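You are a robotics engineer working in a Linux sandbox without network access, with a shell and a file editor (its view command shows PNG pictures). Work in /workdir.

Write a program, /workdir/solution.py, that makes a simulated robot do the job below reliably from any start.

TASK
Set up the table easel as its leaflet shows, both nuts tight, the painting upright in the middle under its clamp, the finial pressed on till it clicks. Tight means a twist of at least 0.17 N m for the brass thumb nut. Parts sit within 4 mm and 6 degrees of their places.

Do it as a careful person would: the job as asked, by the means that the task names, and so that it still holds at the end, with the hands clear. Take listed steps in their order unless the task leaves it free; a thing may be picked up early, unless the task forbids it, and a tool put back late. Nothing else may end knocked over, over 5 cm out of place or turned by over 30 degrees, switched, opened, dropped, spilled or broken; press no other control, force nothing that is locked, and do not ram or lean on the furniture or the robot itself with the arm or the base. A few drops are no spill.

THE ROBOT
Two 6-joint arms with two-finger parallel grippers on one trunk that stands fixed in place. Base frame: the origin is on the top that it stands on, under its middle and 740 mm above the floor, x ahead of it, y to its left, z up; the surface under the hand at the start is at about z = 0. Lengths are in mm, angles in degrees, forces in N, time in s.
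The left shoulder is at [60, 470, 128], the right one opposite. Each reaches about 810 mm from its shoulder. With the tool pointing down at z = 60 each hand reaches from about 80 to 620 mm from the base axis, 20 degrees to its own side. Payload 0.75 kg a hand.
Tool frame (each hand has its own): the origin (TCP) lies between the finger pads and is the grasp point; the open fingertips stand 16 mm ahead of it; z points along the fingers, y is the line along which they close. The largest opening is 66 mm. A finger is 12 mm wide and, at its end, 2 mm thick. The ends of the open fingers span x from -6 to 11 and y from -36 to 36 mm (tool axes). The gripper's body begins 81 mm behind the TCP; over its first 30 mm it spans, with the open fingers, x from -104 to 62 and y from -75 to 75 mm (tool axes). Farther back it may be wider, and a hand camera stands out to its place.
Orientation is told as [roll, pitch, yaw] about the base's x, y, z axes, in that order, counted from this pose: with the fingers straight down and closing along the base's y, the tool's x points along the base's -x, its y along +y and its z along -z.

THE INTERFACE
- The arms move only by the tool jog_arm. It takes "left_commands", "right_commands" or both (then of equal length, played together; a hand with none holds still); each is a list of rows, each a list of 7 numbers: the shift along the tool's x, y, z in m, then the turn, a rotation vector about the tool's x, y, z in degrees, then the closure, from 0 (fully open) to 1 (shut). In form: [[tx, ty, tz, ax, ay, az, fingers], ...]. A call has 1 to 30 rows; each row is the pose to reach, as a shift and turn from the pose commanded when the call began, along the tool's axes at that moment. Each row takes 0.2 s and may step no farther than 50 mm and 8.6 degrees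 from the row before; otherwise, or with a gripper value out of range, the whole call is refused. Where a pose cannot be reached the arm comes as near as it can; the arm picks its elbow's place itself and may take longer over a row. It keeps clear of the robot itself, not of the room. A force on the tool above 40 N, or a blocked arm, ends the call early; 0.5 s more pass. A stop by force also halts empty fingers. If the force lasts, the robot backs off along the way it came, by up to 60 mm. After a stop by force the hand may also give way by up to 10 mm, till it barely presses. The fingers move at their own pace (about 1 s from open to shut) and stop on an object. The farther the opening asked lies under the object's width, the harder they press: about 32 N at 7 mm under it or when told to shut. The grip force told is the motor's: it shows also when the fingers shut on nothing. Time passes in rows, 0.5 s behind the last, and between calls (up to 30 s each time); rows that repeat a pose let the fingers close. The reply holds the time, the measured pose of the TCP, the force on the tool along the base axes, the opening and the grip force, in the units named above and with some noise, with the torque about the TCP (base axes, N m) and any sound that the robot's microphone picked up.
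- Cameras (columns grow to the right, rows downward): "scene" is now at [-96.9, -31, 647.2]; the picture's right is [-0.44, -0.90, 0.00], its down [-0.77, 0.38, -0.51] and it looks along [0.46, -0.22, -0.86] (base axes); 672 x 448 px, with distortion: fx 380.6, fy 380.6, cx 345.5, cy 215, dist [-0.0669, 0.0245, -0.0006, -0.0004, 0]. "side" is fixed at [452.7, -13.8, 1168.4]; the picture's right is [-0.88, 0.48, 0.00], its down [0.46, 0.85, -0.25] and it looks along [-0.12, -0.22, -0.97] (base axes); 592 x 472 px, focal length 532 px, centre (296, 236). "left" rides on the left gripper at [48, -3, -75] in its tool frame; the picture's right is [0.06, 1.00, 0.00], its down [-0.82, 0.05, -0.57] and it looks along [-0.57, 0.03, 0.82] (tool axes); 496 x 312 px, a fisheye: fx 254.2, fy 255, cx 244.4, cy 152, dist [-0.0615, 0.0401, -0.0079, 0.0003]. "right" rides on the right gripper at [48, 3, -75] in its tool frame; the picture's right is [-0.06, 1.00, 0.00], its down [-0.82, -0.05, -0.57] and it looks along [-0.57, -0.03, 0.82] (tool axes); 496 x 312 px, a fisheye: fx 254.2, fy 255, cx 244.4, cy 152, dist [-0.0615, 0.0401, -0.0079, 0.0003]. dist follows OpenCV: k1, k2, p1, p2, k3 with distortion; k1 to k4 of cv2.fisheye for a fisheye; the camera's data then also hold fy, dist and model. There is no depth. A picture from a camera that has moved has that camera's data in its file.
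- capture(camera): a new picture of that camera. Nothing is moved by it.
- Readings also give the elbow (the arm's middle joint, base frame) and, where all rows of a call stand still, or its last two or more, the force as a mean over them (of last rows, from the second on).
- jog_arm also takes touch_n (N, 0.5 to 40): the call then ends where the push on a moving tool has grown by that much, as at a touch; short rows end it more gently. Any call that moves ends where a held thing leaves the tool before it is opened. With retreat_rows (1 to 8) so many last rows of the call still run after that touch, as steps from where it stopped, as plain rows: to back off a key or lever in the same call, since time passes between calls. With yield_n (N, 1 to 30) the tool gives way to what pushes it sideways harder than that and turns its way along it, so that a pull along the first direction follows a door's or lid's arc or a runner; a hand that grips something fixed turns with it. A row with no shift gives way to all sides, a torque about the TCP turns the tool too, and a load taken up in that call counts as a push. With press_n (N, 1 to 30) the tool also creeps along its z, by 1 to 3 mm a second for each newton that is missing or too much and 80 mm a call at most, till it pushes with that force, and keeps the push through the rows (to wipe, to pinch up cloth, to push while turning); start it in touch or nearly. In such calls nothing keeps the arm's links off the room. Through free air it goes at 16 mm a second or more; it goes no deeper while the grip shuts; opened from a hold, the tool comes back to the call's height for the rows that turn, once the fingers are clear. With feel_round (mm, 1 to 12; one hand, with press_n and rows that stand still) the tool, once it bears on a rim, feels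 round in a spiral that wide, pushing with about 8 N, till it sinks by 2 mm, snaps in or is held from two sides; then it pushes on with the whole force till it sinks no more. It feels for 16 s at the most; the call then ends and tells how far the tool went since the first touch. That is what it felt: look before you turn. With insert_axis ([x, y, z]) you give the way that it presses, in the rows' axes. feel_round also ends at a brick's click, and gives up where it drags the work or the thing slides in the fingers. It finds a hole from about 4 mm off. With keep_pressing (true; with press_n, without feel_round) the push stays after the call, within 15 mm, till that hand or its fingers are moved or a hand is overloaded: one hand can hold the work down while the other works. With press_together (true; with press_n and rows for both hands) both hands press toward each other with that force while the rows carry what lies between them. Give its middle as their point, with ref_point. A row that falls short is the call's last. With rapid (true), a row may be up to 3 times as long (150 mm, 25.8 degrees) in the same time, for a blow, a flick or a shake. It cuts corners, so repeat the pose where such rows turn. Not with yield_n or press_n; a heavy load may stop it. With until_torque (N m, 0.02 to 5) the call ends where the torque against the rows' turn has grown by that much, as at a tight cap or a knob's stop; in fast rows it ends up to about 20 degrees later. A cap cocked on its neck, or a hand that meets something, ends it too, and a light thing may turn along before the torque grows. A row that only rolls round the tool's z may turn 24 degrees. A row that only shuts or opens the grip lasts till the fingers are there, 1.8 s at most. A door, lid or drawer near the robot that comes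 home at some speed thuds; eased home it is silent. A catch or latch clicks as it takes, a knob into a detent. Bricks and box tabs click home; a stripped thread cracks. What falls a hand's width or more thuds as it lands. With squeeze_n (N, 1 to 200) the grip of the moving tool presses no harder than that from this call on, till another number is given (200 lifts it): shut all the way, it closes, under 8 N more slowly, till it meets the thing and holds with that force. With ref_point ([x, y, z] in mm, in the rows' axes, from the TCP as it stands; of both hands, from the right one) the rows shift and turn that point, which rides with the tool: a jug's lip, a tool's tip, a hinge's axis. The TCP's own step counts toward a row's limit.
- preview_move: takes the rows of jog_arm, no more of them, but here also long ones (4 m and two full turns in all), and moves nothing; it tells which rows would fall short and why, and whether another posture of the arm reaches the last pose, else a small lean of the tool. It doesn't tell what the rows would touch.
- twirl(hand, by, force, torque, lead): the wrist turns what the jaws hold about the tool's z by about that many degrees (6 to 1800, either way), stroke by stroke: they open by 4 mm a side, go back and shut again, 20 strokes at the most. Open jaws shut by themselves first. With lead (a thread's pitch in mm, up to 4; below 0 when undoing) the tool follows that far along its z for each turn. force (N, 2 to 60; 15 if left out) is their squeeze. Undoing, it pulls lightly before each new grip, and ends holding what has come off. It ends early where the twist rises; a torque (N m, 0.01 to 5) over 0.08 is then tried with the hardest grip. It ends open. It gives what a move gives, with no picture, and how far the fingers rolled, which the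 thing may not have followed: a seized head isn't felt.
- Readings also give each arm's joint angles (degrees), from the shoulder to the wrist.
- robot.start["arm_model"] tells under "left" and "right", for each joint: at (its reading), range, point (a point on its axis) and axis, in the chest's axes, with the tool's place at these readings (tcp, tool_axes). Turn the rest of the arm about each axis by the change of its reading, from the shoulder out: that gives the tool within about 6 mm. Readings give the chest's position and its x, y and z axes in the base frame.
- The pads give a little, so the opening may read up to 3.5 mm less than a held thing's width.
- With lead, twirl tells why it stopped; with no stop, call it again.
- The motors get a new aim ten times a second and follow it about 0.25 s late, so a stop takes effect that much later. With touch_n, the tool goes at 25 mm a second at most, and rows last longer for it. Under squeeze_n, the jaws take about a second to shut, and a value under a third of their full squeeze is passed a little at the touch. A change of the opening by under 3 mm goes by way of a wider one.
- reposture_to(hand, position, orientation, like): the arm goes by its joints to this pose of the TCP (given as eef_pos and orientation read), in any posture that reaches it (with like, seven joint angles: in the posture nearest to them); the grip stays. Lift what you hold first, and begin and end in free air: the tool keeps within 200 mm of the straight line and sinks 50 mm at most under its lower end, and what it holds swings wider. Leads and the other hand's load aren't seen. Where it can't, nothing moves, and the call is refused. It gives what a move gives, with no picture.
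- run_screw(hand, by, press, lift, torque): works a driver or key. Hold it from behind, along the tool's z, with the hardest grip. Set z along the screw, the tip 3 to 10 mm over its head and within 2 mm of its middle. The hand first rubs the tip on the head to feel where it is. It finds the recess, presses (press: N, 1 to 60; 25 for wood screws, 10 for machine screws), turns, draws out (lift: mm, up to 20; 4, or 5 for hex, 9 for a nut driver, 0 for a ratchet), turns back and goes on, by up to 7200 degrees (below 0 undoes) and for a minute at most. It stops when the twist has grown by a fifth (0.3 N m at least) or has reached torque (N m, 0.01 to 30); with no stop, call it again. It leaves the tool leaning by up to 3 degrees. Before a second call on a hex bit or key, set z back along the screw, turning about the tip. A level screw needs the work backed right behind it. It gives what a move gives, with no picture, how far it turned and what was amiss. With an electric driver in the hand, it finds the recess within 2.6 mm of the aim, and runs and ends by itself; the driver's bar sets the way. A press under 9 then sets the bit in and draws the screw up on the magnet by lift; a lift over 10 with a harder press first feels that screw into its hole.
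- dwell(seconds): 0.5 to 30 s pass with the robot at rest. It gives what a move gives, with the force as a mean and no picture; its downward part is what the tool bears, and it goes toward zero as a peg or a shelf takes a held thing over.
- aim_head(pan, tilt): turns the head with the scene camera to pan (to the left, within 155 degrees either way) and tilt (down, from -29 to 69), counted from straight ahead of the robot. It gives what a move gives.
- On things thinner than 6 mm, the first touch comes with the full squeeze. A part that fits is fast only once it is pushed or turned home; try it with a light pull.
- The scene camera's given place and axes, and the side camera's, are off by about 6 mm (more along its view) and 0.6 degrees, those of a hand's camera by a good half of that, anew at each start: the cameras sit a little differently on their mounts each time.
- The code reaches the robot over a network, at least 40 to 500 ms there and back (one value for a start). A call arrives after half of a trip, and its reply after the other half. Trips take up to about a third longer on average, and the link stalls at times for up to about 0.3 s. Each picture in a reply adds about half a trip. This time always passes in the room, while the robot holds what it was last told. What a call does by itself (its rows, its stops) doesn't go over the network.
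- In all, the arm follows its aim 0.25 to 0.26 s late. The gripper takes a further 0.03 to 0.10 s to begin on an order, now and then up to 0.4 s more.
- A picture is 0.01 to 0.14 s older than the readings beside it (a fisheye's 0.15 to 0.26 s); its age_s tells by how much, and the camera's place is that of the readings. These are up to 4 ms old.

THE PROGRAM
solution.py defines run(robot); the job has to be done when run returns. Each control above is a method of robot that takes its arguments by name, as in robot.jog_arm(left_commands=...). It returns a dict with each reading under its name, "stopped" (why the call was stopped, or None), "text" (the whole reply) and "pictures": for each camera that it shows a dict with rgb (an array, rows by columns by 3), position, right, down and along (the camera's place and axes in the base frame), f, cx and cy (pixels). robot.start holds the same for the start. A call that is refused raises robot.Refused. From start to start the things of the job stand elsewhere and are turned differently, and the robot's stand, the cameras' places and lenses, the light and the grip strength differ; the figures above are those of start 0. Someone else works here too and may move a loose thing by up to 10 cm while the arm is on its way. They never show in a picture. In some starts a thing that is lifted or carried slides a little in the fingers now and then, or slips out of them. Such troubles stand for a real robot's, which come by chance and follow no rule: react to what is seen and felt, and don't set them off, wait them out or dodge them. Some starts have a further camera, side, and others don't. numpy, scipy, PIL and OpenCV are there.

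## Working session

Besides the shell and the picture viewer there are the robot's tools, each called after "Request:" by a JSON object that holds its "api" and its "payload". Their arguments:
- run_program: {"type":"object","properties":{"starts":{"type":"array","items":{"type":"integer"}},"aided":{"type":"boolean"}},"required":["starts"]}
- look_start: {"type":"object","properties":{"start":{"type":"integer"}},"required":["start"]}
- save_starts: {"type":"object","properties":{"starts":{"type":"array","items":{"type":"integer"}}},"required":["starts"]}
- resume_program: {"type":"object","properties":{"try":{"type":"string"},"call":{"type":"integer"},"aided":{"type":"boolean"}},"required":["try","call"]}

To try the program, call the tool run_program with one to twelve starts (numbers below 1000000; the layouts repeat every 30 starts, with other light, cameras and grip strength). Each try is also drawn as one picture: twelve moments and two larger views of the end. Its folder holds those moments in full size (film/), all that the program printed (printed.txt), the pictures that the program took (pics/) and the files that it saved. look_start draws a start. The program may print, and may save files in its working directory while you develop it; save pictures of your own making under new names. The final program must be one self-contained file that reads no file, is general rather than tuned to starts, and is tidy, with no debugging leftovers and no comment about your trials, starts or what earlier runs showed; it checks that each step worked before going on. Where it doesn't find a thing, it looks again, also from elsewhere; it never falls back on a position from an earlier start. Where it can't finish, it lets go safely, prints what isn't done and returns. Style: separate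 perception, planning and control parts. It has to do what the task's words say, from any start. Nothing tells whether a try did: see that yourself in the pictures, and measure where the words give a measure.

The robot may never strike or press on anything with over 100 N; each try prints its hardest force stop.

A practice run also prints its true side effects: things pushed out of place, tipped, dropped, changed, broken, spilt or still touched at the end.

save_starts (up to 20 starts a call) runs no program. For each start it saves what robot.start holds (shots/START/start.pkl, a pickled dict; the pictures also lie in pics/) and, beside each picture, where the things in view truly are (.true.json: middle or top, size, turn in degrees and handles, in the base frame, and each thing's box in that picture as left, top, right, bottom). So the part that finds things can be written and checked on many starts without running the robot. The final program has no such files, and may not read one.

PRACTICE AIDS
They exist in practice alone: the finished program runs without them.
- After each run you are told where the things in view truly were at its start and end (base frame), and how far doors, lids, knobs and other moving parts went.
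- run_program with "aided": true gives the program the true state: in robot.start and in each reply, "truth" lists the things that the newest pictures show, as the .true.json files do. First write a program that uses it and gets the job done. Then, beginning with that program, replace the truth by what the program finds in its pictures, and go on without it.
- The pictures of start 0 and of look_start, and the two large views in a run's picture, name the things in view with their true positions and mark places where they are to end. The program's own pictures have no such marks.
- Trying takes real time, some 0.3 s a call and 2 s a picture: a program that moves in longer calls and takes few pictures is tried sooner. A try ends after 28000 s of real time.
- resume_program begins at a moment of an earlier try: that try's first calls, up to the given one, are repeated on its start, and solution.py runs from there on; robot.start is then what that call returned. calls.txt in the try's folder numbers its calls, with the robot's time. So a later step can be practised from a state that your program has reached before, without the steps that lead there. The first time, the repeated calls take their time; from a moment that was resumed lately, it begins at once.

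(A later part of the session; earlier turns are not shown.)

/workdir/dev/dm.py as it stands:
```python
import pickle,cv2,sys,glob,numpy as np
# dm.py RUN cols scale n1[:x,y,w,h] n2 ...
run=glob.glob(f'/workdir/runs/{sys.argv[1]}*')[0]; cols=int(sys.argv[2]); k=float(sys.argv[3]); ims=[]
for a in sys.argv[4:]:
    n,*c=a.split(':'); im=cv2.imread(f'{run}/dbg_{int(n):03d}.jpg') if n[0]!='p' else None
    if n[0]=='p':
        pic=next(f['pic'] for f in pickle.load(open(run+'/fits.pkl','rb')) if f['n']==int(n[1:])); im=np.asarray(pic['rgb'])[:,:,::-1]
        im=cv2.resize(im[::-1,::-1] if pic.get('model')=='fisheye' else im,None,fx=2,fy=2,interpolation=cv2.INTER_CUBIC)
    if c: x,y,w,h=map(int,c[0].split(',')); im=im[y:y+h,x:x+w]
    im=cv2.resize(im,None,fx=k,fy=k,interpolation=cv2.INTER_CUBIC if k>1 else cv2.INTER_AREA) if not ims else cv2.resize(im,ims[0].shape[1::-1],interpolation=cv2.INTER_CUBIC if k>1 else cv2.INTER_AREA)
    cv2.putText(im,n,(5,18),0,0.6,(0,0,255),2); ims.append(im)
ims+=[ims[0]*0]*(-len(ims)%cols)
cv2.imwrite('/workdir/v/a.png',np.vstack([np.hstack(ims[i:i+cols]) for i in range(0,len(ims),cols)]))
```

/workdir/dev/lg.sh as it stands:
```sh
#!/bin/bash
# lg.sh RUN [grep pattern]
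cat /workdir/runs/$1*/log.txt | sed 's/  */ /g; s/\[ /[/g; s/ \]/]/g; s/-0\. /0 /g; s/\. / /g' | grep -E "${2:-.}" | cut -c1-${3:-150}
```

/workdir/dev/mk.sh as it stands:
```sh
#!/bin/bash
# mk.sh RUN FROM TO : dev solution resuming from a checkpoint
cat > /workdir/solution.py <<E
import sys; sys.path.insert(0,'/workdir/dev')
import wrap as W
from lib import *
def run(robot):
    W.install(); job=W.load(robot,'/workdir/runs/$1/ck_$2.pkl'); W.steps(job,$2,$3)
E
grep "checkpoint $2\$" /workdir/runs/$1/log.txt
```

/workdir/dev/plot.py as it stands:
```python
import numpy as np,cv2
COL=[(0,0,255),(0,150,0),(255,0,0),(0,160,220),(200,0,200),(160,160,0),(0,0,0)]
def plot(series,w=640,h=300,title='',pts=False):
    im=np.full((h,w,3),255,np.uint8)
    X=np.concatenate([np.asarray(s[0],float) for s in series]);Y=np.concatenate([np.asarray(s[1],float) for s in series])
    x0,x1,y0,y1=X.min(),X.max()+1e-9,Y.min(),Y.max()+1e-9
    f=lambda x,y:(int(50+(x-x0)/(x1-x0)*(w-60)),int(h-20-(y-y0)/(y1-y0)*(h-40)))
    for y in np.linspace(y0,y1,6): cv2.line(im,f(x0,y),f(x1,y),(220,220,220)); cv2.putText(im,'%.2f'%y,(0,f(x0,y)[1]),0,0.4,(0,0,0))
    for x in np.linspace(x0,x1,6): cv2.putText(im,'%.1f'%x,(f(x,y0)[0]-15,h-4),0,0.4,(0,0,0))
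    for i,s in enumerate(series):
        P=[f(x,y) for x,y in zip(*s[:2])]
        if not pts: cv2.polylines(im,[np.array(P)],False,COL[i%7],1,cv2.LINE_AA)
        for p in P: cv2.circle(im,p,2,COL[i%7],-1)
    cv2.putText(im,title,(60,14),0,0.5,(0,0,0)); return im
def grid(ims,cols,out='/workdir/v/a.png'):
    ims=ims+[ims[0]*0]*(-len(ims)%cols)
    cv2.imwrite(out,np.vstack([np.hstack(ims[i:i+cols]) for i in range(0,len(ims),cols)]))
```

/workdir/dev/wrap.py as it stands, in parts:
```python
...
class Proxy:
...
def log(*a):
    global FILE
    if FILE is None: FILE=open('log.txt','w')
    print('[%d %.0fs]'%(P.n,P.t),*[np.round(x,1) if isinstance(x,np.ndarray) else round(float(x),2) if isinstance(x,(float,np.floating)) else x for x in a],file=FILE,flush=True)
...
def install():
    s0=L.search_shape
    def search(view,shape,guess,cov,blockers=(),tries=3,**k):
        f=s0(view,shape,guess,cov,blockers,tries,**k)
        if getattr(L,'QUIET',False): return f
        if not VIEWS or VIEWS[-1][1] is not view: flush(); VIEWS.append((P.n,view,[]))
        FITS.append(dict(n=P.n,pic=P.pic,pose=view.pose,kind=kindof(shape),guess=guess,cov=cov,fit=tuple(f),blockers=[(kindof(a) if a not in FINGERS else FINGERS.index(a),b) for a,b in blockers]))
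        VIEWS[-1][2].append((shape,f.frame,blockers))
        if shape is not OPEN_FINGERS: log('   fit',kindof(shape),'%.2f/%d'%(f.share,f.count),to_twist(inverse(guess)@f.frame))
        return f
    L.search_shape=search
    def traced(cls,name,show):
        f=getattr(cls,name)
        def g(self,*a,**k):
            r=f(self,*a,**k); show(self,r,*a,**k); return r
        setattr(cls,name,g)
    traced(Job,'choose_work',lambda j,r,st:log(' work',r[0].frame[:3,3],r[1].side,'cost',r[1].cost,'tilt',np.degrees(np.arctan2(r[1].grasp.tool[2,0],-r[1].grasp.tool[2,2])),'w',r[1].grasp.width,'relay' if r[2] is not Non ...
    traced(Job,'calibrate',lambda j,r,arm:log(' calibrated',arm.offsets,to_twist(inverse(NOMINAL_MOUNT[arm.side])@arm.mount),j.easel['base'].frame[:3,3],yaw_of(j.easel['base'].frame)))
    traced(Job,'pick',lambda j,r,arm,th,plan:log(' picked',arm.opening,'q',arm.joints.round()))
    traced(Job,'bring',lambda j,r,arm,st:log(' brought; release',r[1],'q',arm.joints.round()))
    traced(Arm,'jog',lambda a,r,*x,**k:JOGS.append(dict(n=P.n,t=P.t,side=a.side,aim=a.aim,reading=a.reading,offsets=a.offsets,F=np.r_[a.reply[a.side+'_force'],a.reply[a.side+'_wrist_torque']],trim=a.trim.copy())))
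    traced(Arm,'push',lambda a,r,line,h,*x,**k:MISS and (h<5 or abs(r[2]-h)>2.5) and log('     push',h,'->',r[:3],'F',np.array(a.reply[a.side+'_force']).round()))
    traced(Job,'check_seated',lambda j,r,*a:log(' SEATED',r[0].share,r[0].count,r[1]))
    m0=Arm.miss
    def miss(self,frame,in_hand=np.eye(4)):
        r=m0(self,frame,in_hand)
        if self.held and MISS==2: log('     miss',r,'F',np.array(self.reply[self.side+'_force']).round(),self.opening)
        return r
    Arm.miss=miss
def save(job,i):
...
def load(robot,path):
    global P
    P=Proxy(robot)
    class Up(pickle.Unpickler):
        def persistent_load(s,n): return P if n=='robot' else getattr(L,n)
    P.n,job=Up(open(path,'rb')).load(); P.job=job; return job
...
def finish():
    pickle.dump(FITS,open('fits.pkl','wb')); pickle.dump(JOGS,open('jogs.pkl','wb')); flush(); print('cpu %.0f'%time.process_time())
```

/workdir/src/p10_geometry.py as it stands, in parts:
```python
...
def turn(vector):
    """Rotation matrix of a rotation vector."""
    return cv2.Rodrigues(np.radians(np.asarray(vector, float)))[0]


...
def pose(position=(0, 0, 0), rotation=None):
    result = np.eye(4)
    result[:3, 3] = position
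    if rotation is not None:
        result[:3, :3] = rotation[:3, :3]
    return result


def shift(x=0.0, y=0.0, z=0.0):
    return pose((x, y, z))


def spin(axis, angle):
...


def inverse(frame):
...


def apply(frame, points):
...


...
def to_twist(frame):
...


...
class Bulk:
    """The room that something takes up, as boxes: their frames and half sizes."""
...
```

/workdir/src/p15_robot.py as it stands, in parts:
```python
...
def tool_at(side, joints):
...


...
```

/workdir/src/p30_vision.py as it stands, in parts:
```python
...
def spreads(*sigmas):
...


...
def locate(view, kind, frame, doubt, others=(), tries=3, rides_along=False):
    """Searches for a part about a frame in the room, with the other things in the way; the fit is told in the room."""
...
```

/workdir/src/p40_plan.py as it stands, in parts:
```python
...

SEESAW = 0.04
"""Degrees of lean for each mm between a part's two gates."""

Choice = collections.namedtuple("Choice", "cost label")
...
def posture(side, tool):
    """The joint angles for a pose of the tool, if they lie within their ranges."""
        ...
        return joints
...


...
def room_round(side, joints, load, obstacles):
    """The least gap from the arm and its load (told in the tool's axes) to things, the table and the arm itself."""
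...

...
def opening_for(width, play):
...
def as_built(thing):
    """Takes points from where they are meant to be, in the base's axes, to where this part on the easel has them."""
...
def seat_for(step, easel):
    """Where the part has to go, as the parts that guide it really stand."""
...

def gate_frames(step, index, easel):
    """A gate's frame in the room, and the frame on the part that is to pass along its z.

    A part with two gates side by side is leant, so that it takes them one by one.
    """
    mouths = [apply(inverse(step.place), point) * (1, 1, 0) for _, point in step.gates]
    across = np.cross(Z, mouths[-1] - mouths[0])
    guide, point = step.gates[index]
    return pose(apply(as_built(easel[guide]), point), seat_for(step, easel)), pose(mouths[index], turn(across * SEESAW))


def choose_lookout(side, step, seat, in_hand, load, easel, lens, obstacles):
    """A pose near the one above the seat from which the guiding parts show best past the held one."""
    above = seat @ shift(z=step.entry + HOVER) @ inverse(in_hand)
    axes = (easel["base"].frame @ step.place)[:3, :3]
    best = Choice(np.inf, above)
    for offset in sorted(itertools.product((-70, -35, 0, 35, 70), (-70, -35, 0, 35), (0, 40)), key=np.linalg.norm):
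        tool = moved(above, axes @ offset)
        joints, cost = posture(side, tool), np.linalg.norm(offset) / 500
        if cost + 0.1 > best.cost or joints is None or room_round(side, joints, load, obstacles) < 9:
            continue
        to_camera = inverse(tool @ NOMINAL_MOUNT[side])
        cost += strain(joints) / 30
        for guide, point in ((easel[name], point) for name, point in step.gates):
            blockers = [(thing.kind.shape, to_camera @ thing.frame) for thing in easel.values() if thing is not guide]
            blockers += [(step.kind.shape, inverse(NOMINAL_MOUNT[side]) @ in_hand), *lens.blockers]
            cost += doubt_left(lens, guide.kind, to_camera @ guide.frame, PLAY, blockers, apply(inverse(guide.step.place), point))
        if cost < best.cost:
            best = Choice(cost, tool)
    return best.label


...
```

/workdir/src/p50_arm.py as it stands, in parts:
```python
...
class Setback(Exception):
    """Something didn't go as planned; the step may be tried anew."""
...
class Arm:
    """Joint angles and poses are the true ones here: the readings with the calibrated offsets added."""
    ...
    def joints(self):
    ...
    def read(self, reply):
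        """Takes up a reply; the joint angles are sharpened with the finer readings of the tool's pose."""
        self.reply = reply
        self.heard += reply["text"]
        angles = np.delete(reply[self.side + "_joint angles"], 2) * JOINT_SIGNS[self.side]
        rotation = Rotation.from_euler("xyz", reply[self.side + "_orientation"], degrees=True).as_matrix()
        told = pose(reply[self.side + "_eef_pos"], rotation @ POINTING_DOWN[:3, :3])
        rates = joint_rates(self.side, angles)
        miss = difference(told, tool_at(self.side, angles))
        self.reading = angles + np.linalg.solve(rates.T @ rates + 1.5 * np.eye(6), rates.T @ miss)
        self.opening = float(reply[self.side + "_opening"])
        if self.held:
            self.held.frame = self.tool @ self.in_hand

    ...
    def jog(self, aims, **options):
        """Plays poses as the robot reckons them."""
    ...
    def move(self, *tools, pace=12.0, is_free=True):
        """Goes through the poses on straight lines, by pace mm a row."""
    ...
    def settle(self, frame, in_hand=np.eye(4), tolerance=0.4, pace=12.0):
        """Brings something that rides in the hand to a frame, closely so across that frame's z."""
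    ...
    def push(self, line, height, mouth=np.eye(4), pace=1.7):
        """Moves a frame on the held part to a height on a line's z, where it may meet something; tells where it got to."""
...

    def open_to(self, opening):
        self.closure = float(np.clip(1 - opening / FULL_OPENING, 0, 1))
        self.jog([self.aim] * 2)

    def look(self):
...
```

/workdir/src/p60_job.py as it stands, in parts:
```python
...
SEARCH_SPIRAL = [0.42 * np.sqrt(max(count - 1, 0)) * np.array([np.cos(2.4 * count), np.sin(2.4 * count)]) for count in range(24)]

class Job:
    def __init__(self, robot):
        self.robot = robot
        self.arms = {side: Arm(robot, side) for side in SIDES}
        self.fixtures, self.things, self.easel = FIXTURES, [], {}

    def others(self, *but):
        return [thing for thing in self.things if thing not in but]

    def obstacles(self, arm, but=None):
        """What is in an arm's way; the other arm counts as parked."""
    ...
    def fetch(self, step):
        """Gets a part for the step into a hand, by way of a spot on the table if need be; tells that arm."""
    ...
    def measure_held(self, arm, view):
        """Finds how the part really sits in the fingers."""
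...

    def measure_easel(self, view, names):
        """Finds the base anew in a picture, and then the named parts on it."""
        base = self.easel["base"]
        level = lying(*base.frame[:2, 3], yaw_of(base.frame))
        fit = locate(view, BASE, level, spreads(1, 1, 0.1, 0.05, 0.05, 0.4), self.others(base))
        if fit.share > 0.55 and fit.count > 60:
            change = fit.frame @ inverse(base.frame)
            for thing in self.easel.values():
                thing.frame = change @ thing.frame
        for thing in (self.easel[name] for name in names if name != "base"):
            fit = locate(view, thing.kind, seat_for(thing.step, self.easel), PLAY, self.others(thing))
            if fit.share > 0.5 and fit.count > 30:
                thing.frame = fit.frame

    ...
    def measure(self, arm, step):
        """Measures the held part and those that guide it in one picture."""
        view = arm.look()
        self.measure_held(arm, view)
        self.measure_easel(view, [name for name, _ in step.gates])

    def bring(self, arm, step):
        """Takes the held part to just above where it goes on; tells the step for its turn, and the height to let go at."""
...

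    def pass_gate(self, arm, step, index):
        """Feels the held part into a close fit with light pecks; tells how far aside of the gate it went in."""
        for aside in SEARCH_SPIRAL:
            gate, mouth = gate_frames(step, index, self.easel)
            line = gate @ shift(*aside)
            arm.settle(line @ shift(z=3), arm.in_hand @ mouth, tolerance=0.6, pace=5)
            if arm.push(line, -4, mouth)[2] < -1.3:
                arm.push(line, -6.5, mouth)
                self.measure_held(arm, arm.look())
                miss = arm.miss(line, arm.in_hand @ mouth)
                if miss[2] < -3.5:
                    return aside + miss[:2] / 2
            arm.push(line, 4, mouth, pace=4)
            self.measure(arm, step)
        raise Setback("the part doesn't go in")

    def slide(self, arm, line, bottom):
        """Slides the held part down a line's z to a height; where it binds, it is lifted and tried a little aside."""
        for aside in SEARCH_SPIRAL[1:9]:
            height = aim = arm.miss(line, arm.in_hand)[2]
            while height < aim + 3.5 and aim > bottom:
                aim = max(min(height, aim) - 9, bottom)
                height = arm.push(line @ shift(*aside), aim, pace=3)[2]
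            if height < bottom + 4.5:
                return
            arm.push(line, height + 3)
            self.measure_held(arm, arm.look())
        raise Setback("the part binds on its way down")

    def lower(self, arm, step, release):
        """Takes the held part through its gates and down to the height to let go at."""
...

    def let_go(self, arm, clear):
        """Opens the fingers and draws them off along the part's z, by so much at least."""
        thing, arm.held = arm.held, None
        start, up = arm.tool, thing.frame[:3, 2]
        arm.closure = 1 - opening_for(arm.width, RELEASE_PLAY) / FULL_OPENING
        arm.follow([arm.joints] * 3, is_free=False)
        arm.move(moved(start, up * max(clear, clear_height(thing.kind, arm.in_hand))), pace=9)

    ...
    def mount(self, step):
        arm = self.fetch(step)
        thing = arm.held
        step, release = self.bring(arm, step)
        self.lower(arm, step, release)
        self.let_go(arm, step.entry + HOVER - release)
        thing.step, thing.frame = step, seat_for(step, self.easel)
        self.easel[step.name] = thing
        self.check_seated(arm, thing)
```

```bash
cd /workdir && python3 - <<'EOF'
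p='src/p40_plan.py'; s=open(p).read()
a=s.index('def gate_frames'); b=s.index('def choose_lookout')
s=s[:a]+'''def gate_frame(step, index, easel):
    guide, point = step.gates[index]
    return pose(apply(as_built(easel[guide]), point), seat_for(step, easel))


def mouth_frame(step, index, height):
    """The frame on the part that passes along a gate's z, while it is so high over the gate.

    A part with two gates side by side takes them one by one: it see-saws about its other end.
    """
    mouths = [apply(inverse(step.place), point) * (1, 1, 0) for _, point in step.gates]
    across = mouths[index - 1] - mouths[index]
    rise = (PECK_INSIDE if index else PECK_ABOVE) - height
    return pose(mouths[index], turn(np.degrees(np.cross(Z, across) * rise / (across @ across + 1))))


'''+s[b:]
s=s.replace('''SEESAW = 0.04
"""Degrees of lean for each mm between a part's two gates."""
''','''PECK_ABOVE, PECK_BELOW, PECK_INSIDE = 3.0, -4.0, -6.5
''')
open(p,'w').write(s)
p='src/p60_job.py'; s=open(p).read()
a=s.index('    def pass_gate'); b=s.index('    def slide')
s=s[:a]+'''    def pass_gate(self, arm, step, index):
        """Feels the held part into a close fit with light pecks; tells how far aside of the gate it went in."""
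        above, below, inside = (mouth_frame(step, index, height) for height in (PECK_ABOVE, PECK_BELOW, PECK_INSIDE))
        for aside in SEARCH_SPIRAL:
            line = gate_frame(step, index, self.easel) @ shift(*aside)
            arm.settle(line @ shift(z=PECK_ABOVE), arm.in_hand @ above, tolerance=0.6, pace=5)
            if arm.push(line, PECK_BELOW, below)[2] < -1.8:
                arm.push(line, PECK_INSIDE, inside)
                self.measure_held(arm, arm.look())
                miss = arm.miss(line, arm.in_hand @ inside)
                if miss[2] < -3.5:
                    return aside + miss[:2] / 2
            arm.push(line, PECK_ABOVE + 1, above, pace=4)
            self.measure(arm, step)
        raise Setback("the part doesn't go in")

'''+s[b:]
open(p,'w').write(s)
EOF
grep "checkpoint 6" runs/018_start2/log.txt
cat > solution.py <<'EOF'
import sys; sys.path.insert(0,'/workdir/dev')
import wrap as W
from lib import *
def run(robot):
    W.install(); job=W.load(robot,'/workdir/runs/018_start2/ck_6.pkl'); st=STEPS[6]
    try:
        arm=job.fetch(st); st,rel=job.bring(arm,st); line=gate_frame(st,0,job.easel); W.log('q',arm.joints.round())
        def state(tag): W.log(tag,arm.miss(line,arm.in_hand)[:3],'q6',arm.joints[5],'F',np.array(arm.reply['right_force']).round(),'T',np.array(arm.reply['right_wrist_torque'])*10,arm.opening)
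        n=int((arm.joints[5]+140)/20)+1; d=(arm.joints[5]+140)/n
        arm.move(*[line@shift(z=7)@spin(Z,d*(i+1))@inverse(arm.in_hand) for i in range(n)],pace=40); line=line@spin(Z,d*n); state('wound')
        arm.settle(line@shift(z=3),arm.in_hand,tolerance=.5,pace=5); state('above')
        arm.push(line,-3); state('on'); W.save(job,'n')
        for k in range(2):
            arm.move(*[line@shift(z=-3.5)@spin(Z,-20*(i+1))@inverse(arm.in_hand) for i in range(7)],pace=40,is_free=False); line=line@spin(Z,-140); state('turned')
        job.measure_held(arm,arm.look())
        arm.push(line,4); state('pull'); arm.push(line,-1); state('back')
        for k in range(6):
            r=W.P.twirl(hand='right',by=1800 if k else 360,force=15,torque=0.25,lead=1); arm.read(r); state('twirl')
            if 'stop' in r['text'] and k>1 and arm.miss(line,arm.in_hand)[2]<-10: break
    except Exception: W.log(W.traceback.format_exc()[-700:])
    W.finish()
EOF
```

```text
[200 332s] == checkpoint 6
```

Request:
{"api": "resume_program", "payload": {"try": "018_start2", "call": 200}}

```text
start 2: the program ran to its end; ended at 508 s after 25 calls; force stops 0; side effects: ez nut1 is still touched; ez rail is still touched; picture: runs/019_start2/film.png
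truly, at the start (base frame, mm): easel base middle [261.0, -224.0, 28.0], turned -84.0 degrees; easel post middle [338.0, -398.0, 84.0], turned -89.0 degrees; square collar middle [351.0, -59.0, 11.0], turned -111.0 degrees; easel post middle [393.0, -397.0, 84.0], turned -89.0 degrees; square collar middle [303.0, -51.0, 11.0], turned -103.0 degrees; canvas ledge middle [162.0, 0.0, 8.0], turned -109.0 degrees; head rail middle [275.0, 50.0, 7.0], turned -83.0 degrees; easel mast middle [448.0, -395.0, 106.0], turned -89.0 degrees; tulip painting middle [453.0, -41.0, 83.0], turned -78.0 degrees; canvas clamp middle [363.0, 103.0, 10.0], turned -79.0 degrees; water dipper middle [496.0, -494.0, 19.0], turned -119.0 degrees; short round brush middle [243.0, -400.0, 70.0], turned -89.0 degrees; short round brush middle [288.0, -399.0, 70.0], turned -89.0 degrees; brass thumb nut middle [216.0, -469.0, 7.0], turned -22.0 degrees; brass thumb nut middle [279.0, -510.0, 7.0], turned 2.0 degrees; wooden finial middle [386.0, -476.0, 11.0], turned 21.0 degrees
truly, at the end (base frame, mm): easel base middle [261.0, -224.0, 28.0], turned -84.0 degrees; easel post middle [296.0, -272.0, 105.0], turned -85.0 degrees; square collar middle [281.0, -172.0, 63.0], turned 95.0 degrees; easel post middle [290.0, -172.0, 105.0], turned -85.0 degrees; square collar middle [290.0, -272.0, 63.0], turned -175.0 degrees; canvas ledge middle [278.0, -223.0, 83.0], turned -86.0 degrees; head rail middle [303.0, -222.0, 163.0], turned -88.0 degrees; easel mast middle [448.0, -396.0, 106.0], turned -89.0 degrees; tulip painting middle [453.0, -41.0, 83.0], turned -78.0 degrees; canvas clamp middle [363.0, 103.0, 10.0], turned -79.0 degrees; water dipper middle [496.0, -494.0, 19.0], turned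 -119.0 degrees; short round brush middle [243.0, -400.0, 70.0], turned -89.0 degrees; short round brush middle [288.0, -399.0, 70.0], turned -89.0 degrees; brass thumb nut middle [216.0, -469.0, 7.0], turned -22.0 degrees; brass thumb nut middle [305.0, -171.0, 178.0], turned 37.0 degrees; wooden finial middle [386.0, -476.0, 11.0], turned 21.0 degrees
cpu 5
```

```bash
cd /workdir && dev/lg.sh 019 . 420; python3 dev/dm.py 019 2 0.7 202 204 211 218 2>&1 | tail -1; ls runs/019_start2/dbg*
```

```text
[200 330s] work [284.3 -506.7 0.] right cost 1.66 tilt -0.0 w 23.5 
[202 336s] fit nut 0.76/65 [-4.9 -4.7 -0.2 0 0 0.]
[204 339s] fit nut 0.71/59 [-0.3 0 0 0 0 -0.]
[211 349s] picked 22.2 q [-10 -17 139 0 58 32.]
[213 355s] fit nut 0.75/45 [1.3 -1.8 -1.5 -1.3 -0.9 -0.1]
[213 355s] fit base 0.95/78 [0 0 -0.1 0 0 -0.]
[213 355s] fit post 0.68/23 [-0.1 0.1 0 -0.4 -0.3 -0.]
[214 358s] brought; release 0.0 q [47 12 79 7 98 -3.]
[214 358s] q [47 12 79 7 98 -3.]
[215 364s] wound [1.4 -0.3 7.] q6 -139.68 F [0 1 0.] T [0 0.2 0.1] 22.2
[216 365s] above [0.4 0.2 3.3] q6 -139.67 F [0 1 1.] T [-0.6 0.3 0.] 22.2
[217 367s] push -3 -> [-0.4 0.1 -1.6] F [2 1 3.]
[217 367s] on [-0.4 0.1 -1.6] q6 -139.66 F [2 1 3.] T [0 0.6 0.5] 22.2
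[217 367s] == checkpoint n
[218 373s] turned [1.1 -2 -6.7] q6 -0.27 F [3 2 1.] T [0 0.5 0.3] 22.2
[219 380s] turned [-0.9 -0.9 -4.8] q6 139.49 F [2 3 -0.] T [0.4 1.1 0.3] 22.2
[220 380s] fit nut 0.72/44 [0.4 -0.5 -0.6 -1.7 -1.6 -0.]
[221 382s] push 4 -> [0.9 0.1 0.1] F [0 0 -3.]
[221 382s] pull [0.9 0.1 0.1] q6 138.65 F [0 0 -3.] T [-1.7 1.3 0.6] 22.2
[222 384s] push -1 -> [0.9 -0.5 -1.7] F [1 2 0.]
[222 384s] back [0.9 -0.5 -1.7] q6 138.73 F [1 2 0.] T [-1.7 1.7 0.5] 22.2
[223 450s] reply twirl fingers rolled: 360.0 / strokes: 3
[223 450s] twirl [-0.8 4.2 -12.6] q6 48.05 F [-2 -3 -2.] T [1 -1 -0.5] 66.0
[224 506s] reply twirl fingers rolled: 640.0 / strokes: 5 / stopped: the grip shut on nothing
[224 506s] twirl [0.4 4.9 -17.] q6 -36.93 F [1 -1 -2.] T [1.1 -2.3 0.9] 24.6
[225 508s] reply twirl fingers rolled: 0.0 / strokes: 0 / stopped: the jaws are shut, and hold nothing
[225 508s] twirl [0.7 4.8 -17.] q6 -37.54 F [1 0 -2.] T [1.5 -2.2 0.9] 24.4

runs/019_start2/dbg_202.jpg
runs/019_start2/dbg_204.jpg
runs/019_start2/dbg_213.jpg
runs/019_start2/dbg_220.jpg
```

```bash
cd /workdir && cat > solution.py <<'EOF'
import sys; sys.path.insert(0,'/workdir/dev')
import wrap as W
from lib import *
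def run(robot):
    W.install(); job=W.load(robot,'/workdir/runs/019_start2/ck_n.pkl'); st=STEPS[6]; arm=job.arms['right']; nut=arm.held
    try:
        line=gate_frame(st,0,job.easel)
        def state(tag): W.log(tag,apply(inverse(line),apply(arm.tool,[0,0,20])),'q6',arm.joints[5],'lag',to_twist(inverse(tool_at('right',arm.reading))@arm.aim)[5],'F',np.array(arm.reply['right_force']).round(),'Tz %.3f'%(np.array(arm.reply['right_wrist_torque'])@arm.tool[:3,2]),arm.opening)
        def roll(by,step=23,**k):
            n=int(abs(by)/step)+1; arm.jog([arm.aim@spin(Z,by*(i+1)/n) for i in range(n)],**k)
        for k in range(9):
            try:
                for j in range(2): roll(140,until_torque=0.15); state('  turned')
            except Interrupted as e:
                W.log('stop',e); state('  stopped')
                for j in range(8): roll(1.5); state('   more')
                job.measure_easel(arm.look(),[]); break
            arm.held=None; arm.open_to(34); roll(-140-arm.joints[5])
            f=locate(arm.look(),NUT,nut.frame,spreads(1,1,1.5,1,1,.1),job.easel.values()); nut.frame=f.frame; p=apply(inverse(line),f.frame[:3,3]); W.log('nut',p)
            tool=arm.tool.copy(); tool[:3,:3]=turn(np.degrees(np.cross(tool[:3,2],-line[:3,2])))@tool[:3,:3]; tool[:3,3]=apply(line,p+(0,0,21))
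            arm.settle(tool,tolerance=.6,pace=4); arm.open_to(0); state('gripped')
    except Exception: W.log(W.traceback.format_exc()[-700:])
    W.finish()
EOF
```

```text
(no output)
```

Request:
{"api": "resume_program", "payload": {"try": "019_start2", "call": 217}}

```text
start 2: the program ran to its end; ended at 478 s after 72 calls; force stops 0; side effects: ez nut1 is still touched; picture: runs/020_start2/film.png
truly, at the start (base frame, mm): easel base middle [261.0, -224.0, 28.0], turned -84.0 degrees; easel post middle [338.0, -398.0, 84.0], turned -89.0 degrees; square collar middle [351.0, -59.0, 11.0], turned -111.0 degrees; easel post middle [393.0, -397.0, 84.0], turned -89.0 degrees; square collar middle [303.0, -51.0, 11.0], turned -103.0 degrees; canvas ledge middle [162.0, 0.0, 8.0], turned -109.0 degrees; head rail middle [275.0, 50.0, 7.0], turned -83.0 degrees; easel mast middle [448.0, -395.0, 106.0], turned -89.0 degrees; tulip painting middle [453.0, -41.0, 83.0], turned -78.0 degrees; canvas clamp middle [363.0, 103.0, 10.0], turned -79.0 degrees; water dipper middle [496.0, -494.0, 19.0], turned -119.0 degrees; short round brush middle [243.0, -400.0, 70.0], turned -89.0 degrees; short round brush middle [288.0, -399.0, 70.0], turned -89.0 degrees; brass thumb nut middle [216.0, -469.0, 7.0], turned -22.0 degrees; brass thumb nut middle [279.0, -510.0, 7.0], turned 2.0 degrees; wooden finial middle [386.0, -476.0, 11.0], turned 21.0 degrees
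truly, at the end (base frame, mm): easel base middle [261.0, -224.0, 28.0], turned -84.0 degrees; easel post middle [297.0, -271.0, 105.0], turned -85.0 degrees; easel post middle [289.0, -172.0, 105.0], turned -87.0 degrees; canvas ledge middle [278.0, -223.0, 84.0], turned -85.0 degrees; head rail middle [303.0, -221.0, 163.0], turned -86.0 degrees; easel mast middle [448.0, -396.0, 106.0], turned -89.0 degrees; tulip painting middle [453.0, -41.0, 83.0], turned -78.0 degrees; canvas clamp middle [363.0, 103.0, 10.0], turned -79.0 degrees; water dipper middle [496.0, -494.0, 19.0], turned -119.0 degrees; short round brush middle [243.0, -400.0, 70.0], turned -89.0 degrees; short round brush middle [288.0, -399.0, 70.0], turned -89.0 degrees; brass thumb nut middle [216.0, -469.0, 7.0], turned -22.0 degrees; brass thumb nut middle [301.0, -171.0, 177.0], turned -77.0 degrees; wooden finial middle [386.0, -476.0, 11.0], turned 21.0 degrees; slotted block middle [453.0, -41.0, 14.0], turned -78.0 degrees; peg block middle [348.0, -398.0, 14.0], turned -89.0 degrees
cpu 4
```

```bash
cd /workdir && dev/lg.sh 020 . 220
```

```text
[218 369s] turned [0.2 0.8 -0.2] q6 -0.15 lag 0.32 F [1 1 0.] Tz -0.014 22.3
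[219 371s] turned [0 0.3 -2.3] q6 139.74 lag 0.45 F [2 3 1.] Tz -0.013 22.3
[222 376s] fit nut 0.66/54 [-0.9 0.3 -0.8 0.1 0 -0.]
[222 376s] nut [0.2 -0.4 -5.7]
[226 381s] gripped [0.3 -0.8 -3.7] q6 -139.45 lag -0.29 F [2 2 2.] Tz -0.013 22.6
[227 383s] turned [0 -1 -3.7] q6 0.36 lag -0.04 F [1 0 -0.] Tz -0.048 22.6
[228 385s] turned [0.3 -1.1 -3.7] q6 140.05 lag 0.29 F [1 2 0.] Tz -0.035 22.6
[231 390s] fit nut 0.70/57 [-0.4 -0.3 -0.8 0.1 0.2 -0.]
[231 390s] nut [0.1 -0.9 -6.6]
[235 395s] gripped [-0.2 -1.1 -4.8] q6 -139.14 lag -0.2 F [-1 -1 0.] Tz -0.006 23.2
[236 397s] turned [-0.4 -0.9 -4.5] q6 -0.07 lag 0.68 F [-1 -2 0.] Tz 0.013 23.2
[237 399s] turned [-0.2 -0.5 -4.4] q6 139.85 lag 0.76 F [0 0 1.] Tz -0.021 23.2
[240 404s] fit nut 0.71/58 [-0.1 0.7 -0.8 0 0.1 -0.]
[240 404s] nut [-0.4 -0.4 -7.4]
[242 407s] gripped [-0.8 -0.6 -6.8] q6 -139.57 lag 0.02 F [2 2 4.] Tz 0.043 22.7
[243 409s] turned [-0.8 -0.2 -7.] q6 -0.04 lag 0.48 F [0 0 1.] Tz -0.003 22.7
[244 411s] turned [-1 -0.1 -7.3] q6 139.76 lag 0.72 F [0 -2 -1.] Tz -0.067 22.7
[247 416s] fit nut 0.57/47 [-0.8 0.4 -0.3 0 0 -0.]
[247 416s] nut [-1.3 -0.6 -7.7]
[249 418s] gripped [-1.5 -0.4 -6.8] q6 -139.05 lag -0.23 F [0 0 0.] Tz -0.003 22.7
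[250 420s] turned [-1.5 -0.3 -5.9] q6 0.38 lag 0.42 F [0 0 -0.] Tz -0.061 22.4
[251 423s] turned [-1.2 -0.2 -5.5] q6 140.15 lag 0.63 F [2 2 0.] Tz 0.023 22.4
[254 427s] fit nut 0.60/49 [-0.1 0.2 -1 0.1 0 -0.]
[254 427s] nut [-1.4 -0.5 -8.7]
[256 430s] gripped [-1.3 0.4 -7.7] q6 -140.05 lag 0.01 F [1 2 4.] Tz -0.010 23.1
[257 432s] turned [-0.9 0.6 -7.9] q6 -0.64 lag 0.64 F [0 0 -0.] Tz 0.002 23.1
[258 435s] turned [-0.6 0.4 -8.1] q6 139.23 lag 0.74 F [0 -2 -0.] Tz 0.005 23.1
[261 439s] fit nut 0.55/45 [0.7 -0.8 -1 0.2 0.2 0.]
[261 439s] nut [-0.3 -0.7 -9.8]
[264 443s] gripped [0 -0.8 -7.2] q6 -139.14 lag -0.09 F [2 2 0.] Tz -0.018 22.8
[265 445s] turned [0.3 -1.2 -6.3] q6 0.54 lag 0.32 F [-1 0 -2.] Tz -0.035 22.7
[266 447s] turned [0.2 -1.4 -6.1] q6 140.53 lag 0.35 F [1 1 -0.] Tz -0.061 22.7
[269 452s] fit nut 0.63/52 [-0.6 -0.1 -0.4 0 0 -0.]
[269 452s] nut [-0.7 -1.1 -10.1]
[271 455s] gripped [-0.3 -0.7 -9.4] q6 -139.79 lag -0.11 F [2 2 6.] Tz 0.020 22.5
[272 457s] turned [-0.4 -0.5 -9.6] q6 -0.62 lag 0.7 F [2 2 2.] Tz -0.009 22.5
[273 459s] turned [-0.6 -0.8 -9.9] q6 139.76 lag 0.41 F [0 -1 -0.] Tz -0.033 22.5
[276 464s] fit nut 0.68/45 [0.5 0 -1.4 0 0.2 0.]
[276 464s] nut [-0.3 -0.8 -11.6]
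[278 466s] gripped [-0.4 -0.7 -11.4] q6 -139.35 lag -0.03 F [4 5 3.] Tz -0.024 22.9
[279 468s] turned [-0.2 -0.4 -11.3] q6 0.33 lag 0.25 F [3 3 2.] Tz -0.014 22.9
[280 470s] reply jog_arm stopped in row 7 (right hand): the torque grew by the amount asked; the commanded pose is now the measured one
[280 470s] stop stopped in row 7 (right hand): the torque grew by the amount asked; the commanded pose is now the measured one
[280 470s] stopped [-1.3 -1.7 -11.6] q6 107.44 lag 0.0 F [-1 1 1.] Tz 0.174 22.6
[281 471s] more [-1.3 -1.7 -11.7] q6 107.44 lag 1.51 F [1 2 1.] Tz 0.062 22.1
[282 472s] more [-1.3 -1.6 -11.7] q6 108.41 lag 2.04 F [2 2 1.] Tz -0.104 22.1
[283 473s] more [-1.4 -1.6 -11.7] q6 109.44 lag 2.5 F [-2 0 1.] Tz -0.190 22.1
[284 474s] more [-1.3 -1.6 -11.7] q6 110.82 lag 2.63 F [-1 0 -0.] Tz -0.214 22.1
[285 475s] more [-1.2 -1.7 -11.6] q6 112.12 lag 2.83 F [-2 -1 0.] Tz -0.267 22.1
[286 476s] more [-1.1 -1.7 -11.5] q6 113.43 lag 3.02 F [0 2 -0.] Tz -0.295 22.2
[287 477s] more [-1.2 -1.8 -11.5] q6 115.31 lag 2.66 F [-1 0 1.] Tz -0.241 22.2
[288 478s] more [-1.3 -1.9 -11.4] q6 116.55 lag 2.91 F [-2 -1 0.] Tz -0.271 22.2
[289 478s] fit base 0.99/117 [0.1 -0.2 0 0 0 -0.1]
```

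```bash
cd /workdir && cat > solution.py <<'EOF'
import sys; sys.path.insert(0,'/workdir/dev')
from lib import *
def run(robot):
    def tz(r): 
        R=Rotation.from_euler("xyz",r["right_orientation"],degrees=True).as_matrix()@POINTING_DOWN[:3,:3]; return np.array(r['right_wrist_torque'])@R[:,2]
    out=[]
    for by in [4]*12+[0]+[-2]*14:
        r=robot.jog_arm(right_commands=[[0,0,0,0,0,by,1]]*3); out.append('%.1f:%.2f'%(r['right_joint angles'][6],tz(r)))
        if by==0:
            robot.capture(camera='right'); t=robot.capture(camera='right').get('truth'); out.append(str([(x['name'][-4:],x['yaw']) for x in t or [] if x['name'][-3:] in('nut','ase','ail')]))
    print(' '.join(out), r['right_grasp_force'])
EOF
```

```text
(no output)
```

Request:
{"api": "resume_program", "payload": {"try": "020_start2", "call": 289, "aided": true}}

```text
start 2: the program ran to its end; ended at 511 s after 29 calls; force stops 0; side effects: ez nut1 is still touched; picture: runs/021_start2/film.png
truly, at the start (base frame, mm): easel base middle [261.0, -224.0, 28.0], turned -84.0 degrees; easel post middle [338.0, -398.0, 84.0], turned -89.0 degrees; square collar middle [351.0, -59.0, 11.0], turned -111.0 degrees; easel post middle [393.0, -397.0, 84.0], turned -89.0 degrees; square collar middle [303.0, -51.0, 11.0], turned -103.0 degrees; canvas ledge middle [162.0, 0.0, 8.0], turned -109.0 degrees; head rail middle [275.0, 50.0, 7.0], turned -83.0 degrees; easel mast middle [448.0, -395.0, 106.0], turned -89.0 degrees; tulip painting middle [453.0, -41.0, 83.0], turned -78.0 degrees; canvas clamp middle [363.0, 103.0, 10.0], turned -79.0 degrees; water dipper middle [496.0, -494.0, 19.0], turned -119.0 degrees; short round brush middle [243.0, -400.0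, 70.0], turned -89.0 degrees; short round brush middle [288.0, -399.0, 70.0], turned -89.0 degrees; brass thumb nut middle [216.0, -469.0, 7.0], turned -22.0 degrees; brass thumb nut middle [279.0, -510.0, 7.0], turned 2.0 degrees; wooden finial middle [386.0, -476.0, 11.0], turned 21.0 degrees
truly, at the end (base frame, mm): easel base middle [257.0, -227.0, 28.0], turned -90.0 degrees; easel post middle [290.0, -278.0, 105.0], turned -90.0 degrees; easel post middle [288.0, -178.0, 106.0], turned -90.0 degrees; canvas ledge middle [274.0, -228.0, 83.0], turned -89.0 degrees; head rail middle [300.0, -229.0, 163.0], turned -89.0 degrees; easel mast middle [448.0, -396.0, 106.0], turned -89.0 degrees; tulip painting middle [453.0, -41.0, 83.0], turned -78.0 degrees; canvas clamp middle [363.0, 103.0, 10.0], turned -79.0 degrees; water dipper middle [496.0, -494.0, 19.0], turned -119.0 degrees; short round brush middle [243.0, -400.0, 70.0], turned -89.0 degrees; short round brush middle [288.0, -399.0, 70.0], turned -89.0 degrees; brass thumb nut middle [216.0, -469.0, 7.0], turned -22.0 degrees; brass thumb nut middle [301.0, -179.0, 177.0], turned -90.0 degrees; wooden finial middle [386.0, -476.0, 11.0], turned 21.0 degrees; slotted block middle [453.0, -41.0, 14.0], turned -78.0 degrees; peg block middle [348.0, -398.0, 14.0], turned -89.0 degrees
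119.7:-0.24 124.2:-0.16 128.2:-0.29 132.2:-0.25 136.4:-0.23 139.9:-0.26 143.6:-0.45 147.0:-0.46 150.9:-0.55 154.8:-0.63 159.4:-0.47 164.7:-0.08 164.7:-0.07 [('base', -90.0), ('rail', -89.0), (' nut', -22.0), (' nut', -93.0)] 163.5:0.02 162.1:0.19 160.5:0.33 159.3:0.37 155.7:0.13 153.6:0.10 151.9:0.12 150.0:0.16 147.8:0.13 145.9:0.17 144.7:0.23 142.9:0.39 139.5:-0.01 137.6:0.01 26.4
```

```bash
cd /workdir && python3 - <<'EOF'
p='src/p50_arm.py'; s=open(p).read()
s=s.replace('''    def open_to(''','''    def roll(self, angle, **options):
        """Turns the wrist alone."""
        count = int(abs(angle) / 23) + 1
        self.jog([self.aim @ spin(Z, angle * (i + 1) / count) for i in range(count)], **options)

    def open_to(''')
s=s.replace('''        self.opening = float(reply[self.side + "_opening"])
''','''        self.opening = float(reply[self.side + "_opening"])
        self.twist = -np.dot(reply[self.side + "_wrist_torque"], told[:3, 2])
''')
open(p,'w').write(s)
p='src/p60_job.py'; s=open(p).read()
s=s.replace('''def measure_easel(self, view, names):
        """Finds the base anew in a picture, and then the named parts on it."""''','''def measure_easel(self, view, names, doubt=STEADY):
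        """Finds the base anew in a picture, and then the named parts on it."""''')
s=s.replace("spreads(1, 1, 0.1, 0.05, 0.05, 0.4), self.others(base))","doubt, self.others(base))")
s=s.replace('''

class Job:''','''STEADY, NUDGED = spreads(1, 1, 0.1, 0.05, 0.05, 0.4), spreads(6, 6, 0.1, 0.05, 0.05, 4)
STROKE, TIGHT, TOO_TIGHT = (-160, 135), 0.24, 0.42


class Job:''',1)
a=s.index('    def let_go')
s=s[:a]+'''    def regrip(self, arm, nut, step):
        """Lets go of a nut on its stud, winds the wrist back and takes the nut anew; tells its height over its seat."""
        arm.held = None
        arm.open_to(opening_for(arm.width, RELEASE_PLAY))
        arm.roll(STROKE[0] - arm.joints[5])
        fit = locate(arm.look(), NUT, nut.frame, spreads(1.5, 1.5, 1.5, 1, 1, 0.1), self.others(nut))
        seat = seat_for(step, self.easel)
        place = apply(inverse(seat), fit.frame[:3, 3])
        if fit.share < 0.4 or np.hypot(*place[:2]) > 7:
            raise Setback("the nut has left its stud")
        nut.frame = pose(fit.frame[:3, 3], seat)
        upright = turn(np.degrees(np.cross(arm.tool[:3, 2], -seat[:3, 2]))) @ arm.tool[:3, :3]
        arm.settle(pose(apply(nut.frame, 21 * Z), upright), tolerance=0.6, pace=4)
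        arm.open_to(0)
        arm.held, arm.in_hand = nut, inverse(arm.tool) @ nut.frame
        return place[2]

    def tighten(self, arm):
        """Turns a nut that has begun to bear a little further; tells whether it stood against a firm twist."""
        twists = []
        while len(twists) < 10 and sum(twist > TOO_TIGHT for twist in twists) < 2:
            arm.roll(3)
            twists.append(arm.twist)
        arm.roll(-2)
        return sorted(twists)[-2] > TIGHT

    def screw_on(self, arm, step):
        """Runs the held nut down its stud, stroke by stroke, till it is tight."""
        nut, height = arm.held, step.entry
        for _ in range(20):
            try:
                arm.roll(STROKE[1] - arm.joints[5], until_torque=0.15)
            except Interrupted:
                if self.tighten(arm) and height < 3:
                    return
            height = self.regrip(arm, nut, step)
        raise Setback("the nut doesn't come tight")

'''+s[a:]
s=s.replace('''        self.lower(arm, step, release)
        self.let_go(arm, step.entry + HOVER - release)
''','''        if step.kind is NUT:
            self.pass_gate(arm, step, 0)
            self.screw_on(arm, step)
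        else:
            self.lower(arm, step, release)
        self.let_go(arm, step.entry + HOVER - release)
''')
s=s.replace('''        view = arm.look()
        seat = seat_for(thing.step, self.easel)
''','''        view = arm.look()
        self.measure_easel(view, [], NUDGED)
        seat = seat_for(thing.step, self.easel)
''')
open(p,'w').write(s)
p='dev/wrap.py'; s=open(p).read()
s=s.replace('''    m0=Arm.miss
''','''    traced(Job,'regrip',lambda j,r,*a:log('  regrip',r))
    traced(Arm,'roll',lambda a,r,ang,**k:abs(ang)<5 and log('  twist %.2f'%a.twist,a.joints[5]))
    m0=Arm.miss
''',1)
open(p,'w').write(s)
EOF
dev/mk.sh 018_start2 6 15
```

```text
[200 332s] == checkpoint 6
```

Request:
{"api": "resume_program", "payload": {"try": "018_start2", "call": 200}}

```text
start 2: the program ran to its end; ended at 479 s after 94 calls; force stops 0; side effects: none; picture: runs/022_start2/film.png
truly, at the start (base frame, mm): easel base middle [261.0, -224.0, 28.0], turned -84.0 degrees; easel post middle [338.0, -398.0, 84.0], turned -89.0 degrees; square collar middle [351.0, -59.0, 11.0], turned -111.0 degrees; easel post middle [393.0, -397.0, 84.0], turned -89.0 degrees; square collar middle [303.0, -51.0, 11.0], turned -103.0 degrees; canvas ledge middle [162.0, 0.0, 8.0], turned -109.0 degrees; head rail middle [275.0, 50.0, 7.0], turned -83.0 degrees; easel mast middle [448.0, -395.0, 106.0], turned -89.0 degrees; tulip painting middle [453.0, -41.0, 83.0], turned -78.0 degrees; canvas clamp middle [363.0, 103.0, 10.0], turned -79.0 degrees; water dipper middle [496.0, -494.0, 19.0], turned -119.0 degrees; short round brush middle [243.0, -400.0, 70.0], turned -89.0 degrees; short round brush middle [288.0, -399.0, 70.0], turned -89.0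 degrees; brass thumb nut middle [216.0, -469.0, 7.0], turned -22.0 degrees; brass thumb nut middle [279.0, -510.0, 7.0], turned 2.0 degrees; wooden finial middle [386.0, -476.0, 11.0], turned 21.0 degrees
truly, at the end (base frame, mm): easel base middle [261.0, -224.0, 28.0], turned -84.0 degrees; easel post middle [299.0, -271.0, 105.0], turned -84.0 degrees; easel post middle [288.0, -172.0, 105.0], turned -85.0 degrees; canvas ledge middle [278.0, -223.0, 83.0], turned -84.0 degrees; head rail middle [304.0, -220.0, 162.0], turned -84.0 degrees; easel mast middle [448.0, -396.0, 106.0], turned -89.0 degrees; tulip painting middle [453.0, -41.0, 83.0], turned -78.0 degrees; canvas clamp middle [363.0, 103.0, 10.0], turned -79.0 degrees; water dipper middle [496.0, -494.0, 19.0], turned -119.0 degrees; short round brush middle [243.0, -400.0, 70.0], turned -89.0 degrees; short round brush middle [288.0, -399.0, 70.0], turned -89.0 degrees; brass thumb nut middle [216.0, -469.0, 7.0], turned -22.0 degrees; brass thumb nut middle [301.0, -170.0, 176.0], turned 112.0 degrees; wooden finial middle [386.0, -476.0, 11.0], turned 21.0 degrees; peg block middle [348.0, -398.0, 14.0], turned -89.0 degrees; blue dropper bottle middle [383.0, 350.0, 36.0], turned -90.0 degrees
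cpu 9
```

```bash
cd /workdir && dev/lg.sh 022 | grep -v "fit nut" | head -150
```

```text
[200 330s] STEP 6 left nut
[200 330s] work [284.3 -506.7 0.] right cost 1.66 tilt -0.0 w 23.5 
[214 353s] picked 22.6 q [-11 -17 139 0 58 32.]
[216 359s] fit base 0.95/138 [-0.1 0.4 -0.2 0 0 -0.]
[216 359s] fit post 0.88/38 [-0.1 0.1 0 -0.6 -0.2 -0.]
[217 362s] brought; release 0.0 q [47 11 80 7 96 -48.]
[219 365s] push -4.0 -> [0.3 0.5 -4.8] F [4 3 1.]
[220 366s] push -6.5 -> [-0.3 -0.4 -7.3] F [2 1 8.]
[230 380s] regrip 4.64
[239 394s] regrip 4.18
[245 405s] regrip 3.83
[252 417s] regrip 2.58
[263 433s] regrip 1.88
[269 444s] regrip 1.08
[275 455s] regrip 0.21
[276 458s] reply jog_arm stopped in row 13 (right hand): the torque grew by the amount asked; the commanded pose is now the measured one
[277 459s] twist 0.11 98.23
[278 460s] twist 0.21 100.43
[279 461s] twist 0.28 103.34
[280 462s] twist 0.31 106.04
[281 462s] twist 0.26 109.15
[282 463s] twist 0.25 112.53
[283 464s] twist 0.15 115.84
[284 465s] twist 0.23 118.67
[285 466s] twist 0.22 121.96
[286 467s] twist 0.23 124.54
[287 468s] twist 0.06 124.13
[290 471s] fit base 0.98/152 [0.1 -0.9 -0.2 0 0 -0.1]
[290 471s] SEATED 0.89 59 [0.2 1.3 -0.4 -1.3 -1.1 -0.]
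[290 471s] == checkpoint 7
[290 471s] STEP 7 right nut
[290 471s] work [219.7 -475.9 0.] right cost 3.38 tilt -0.0 w 23.5 
[294 479s] reply jog_arm right hand out of reach, approached as far as the arm can: row 4 (row 4: the arm would meet the robot's body; short by 10.0 m
[294 479s] Traceback (most recent call last):
 File "/workdir/dev/wrap.py", line 92, in steps
 log('STEP',i,STEPS[i].name); job.mount(STEPS[i]); save(job,i+1)
 ~~~~~~~~~^^^^^^^^^^
 File "/workdir/src/p60_job.py", line 298, in mount
 arm = self.fetch(step)
 File "/workdir/src/p60_job.py", line 120, in fetch
 self.pick(arm, thing, plan)
 ~~~~~~~~~^^^^^^^^^^^^^^^^^^
 File "/workdir/dev/wrap.py", line 47, in g
 r=f(self,*a,**k); show(self,r,*a,**k); return r
 File "/workdir/src/p60_job.py", line 129, in pick
 self.go(arm, posture(arm.side, pick_poses(thing, plan.tool)[1]))
 ~~~~~~~^^^^^^^^^^^^^^^^^^^^^^^^^^^^^^^^^^^^^^^^^^^^^^^^^^^^^^^^^
 File "/workdir/src/p60_job.py", line 34, in go
 raise Setback("the arm fell short")
lib.Setback: the arm fell short
```

```bash
cd /workdir && grep "out of reach" runs/022_start2/log.txt | cut -c1-600; python3 - <<'EOF'
import sys; sys.path.insert(0,'dev')
from lib import *
J=pickle.load(open('runs/022_start2/jogs.pkl','rb'))
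for j in J[-3:]: print(j['n'],j['reading'].round(1),tool_at('right',j['reading'])[:3,3].round(),j['aim'][:3,3].round())
EOF
cat > solution.py <<'EOF'
import sys; sys.path.insert(0,'/workdir/dev')
import wrap as W
from lib import *
def run(robot):
    job=W.load(robot,'/workdir/runs/018_start2/ck_0.pkl'); arm=job.arms['right']; rng=np.random.default_rng(0); out=[]
    job.go(arm,posture('right',pose((300,-470,250),POINTING_DOWN)))
    while len(out)<500:
        yaw=rng.uniform(-15,100); r=rng.uniform(90,230); tilt=rng.choice([0,0,15,-15,28,-28,-40,40])
        T=pose(SHOULDER['right']*(1,1,0)+(r*np.cos(np.radians(yaw)),r*np.sin(np.radians(yaw)),rng.choice([20,20,40,70,110])),spin(Z,rng.uniform(0,360))@POINTING_DOWN@spin(Y,tilt))
        q=posture('right',T)
        if q is None or room_round('right',q,Bulk(),PEDESTAL_BULK.at(pose(SHOULDER['right'])))<-5: continue
        q0=arm.reading; qs=[q0+(q-q0)*np.array([1,0,0,0,0,1])*f for f in (.5,1)]; qs+=[qs[1]+(q-qs[1])*f for f in (.5,.8,1)]
        rows=[[*map(float,t[:3]/1000),*map(float,t[3:]),0.5] for t in (to_twist(inverse(arm.aim)@tool_at('right',x)) for x in qs)]
        try: r=robot.preview_move(right_commands=rows); txt=r['text']
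        except robot.Refused as e: txt='REF '+str(e)
        if len(out)<1: print(r.keys())
        out.append((q,txt))
    pickle.dump(out,open('prev.pkl','wb'))
EOF
```

```text
[294 479s]    reply jog_arm right hand out of reach, approached as far as the arm can: row 4 (row 4: the arm would meet the robot's body; short by 10.0 mm and 0.0 degrees)
289 [ 46.5  11.1  76.1   8.3  99.5 123.4] [ 310. -166.  229.] [ 308. -164.  232.]
292 [ -1.9 -32.7 148.    1.1  64.3  77.6] [ 221. -472.   85.] [ 221. -473.   85.]
294 [ -0.3 -29.  153.6   1.1  54.9  79.1] [ 216. -468.   49.] [ 216. -468.   40.]
```

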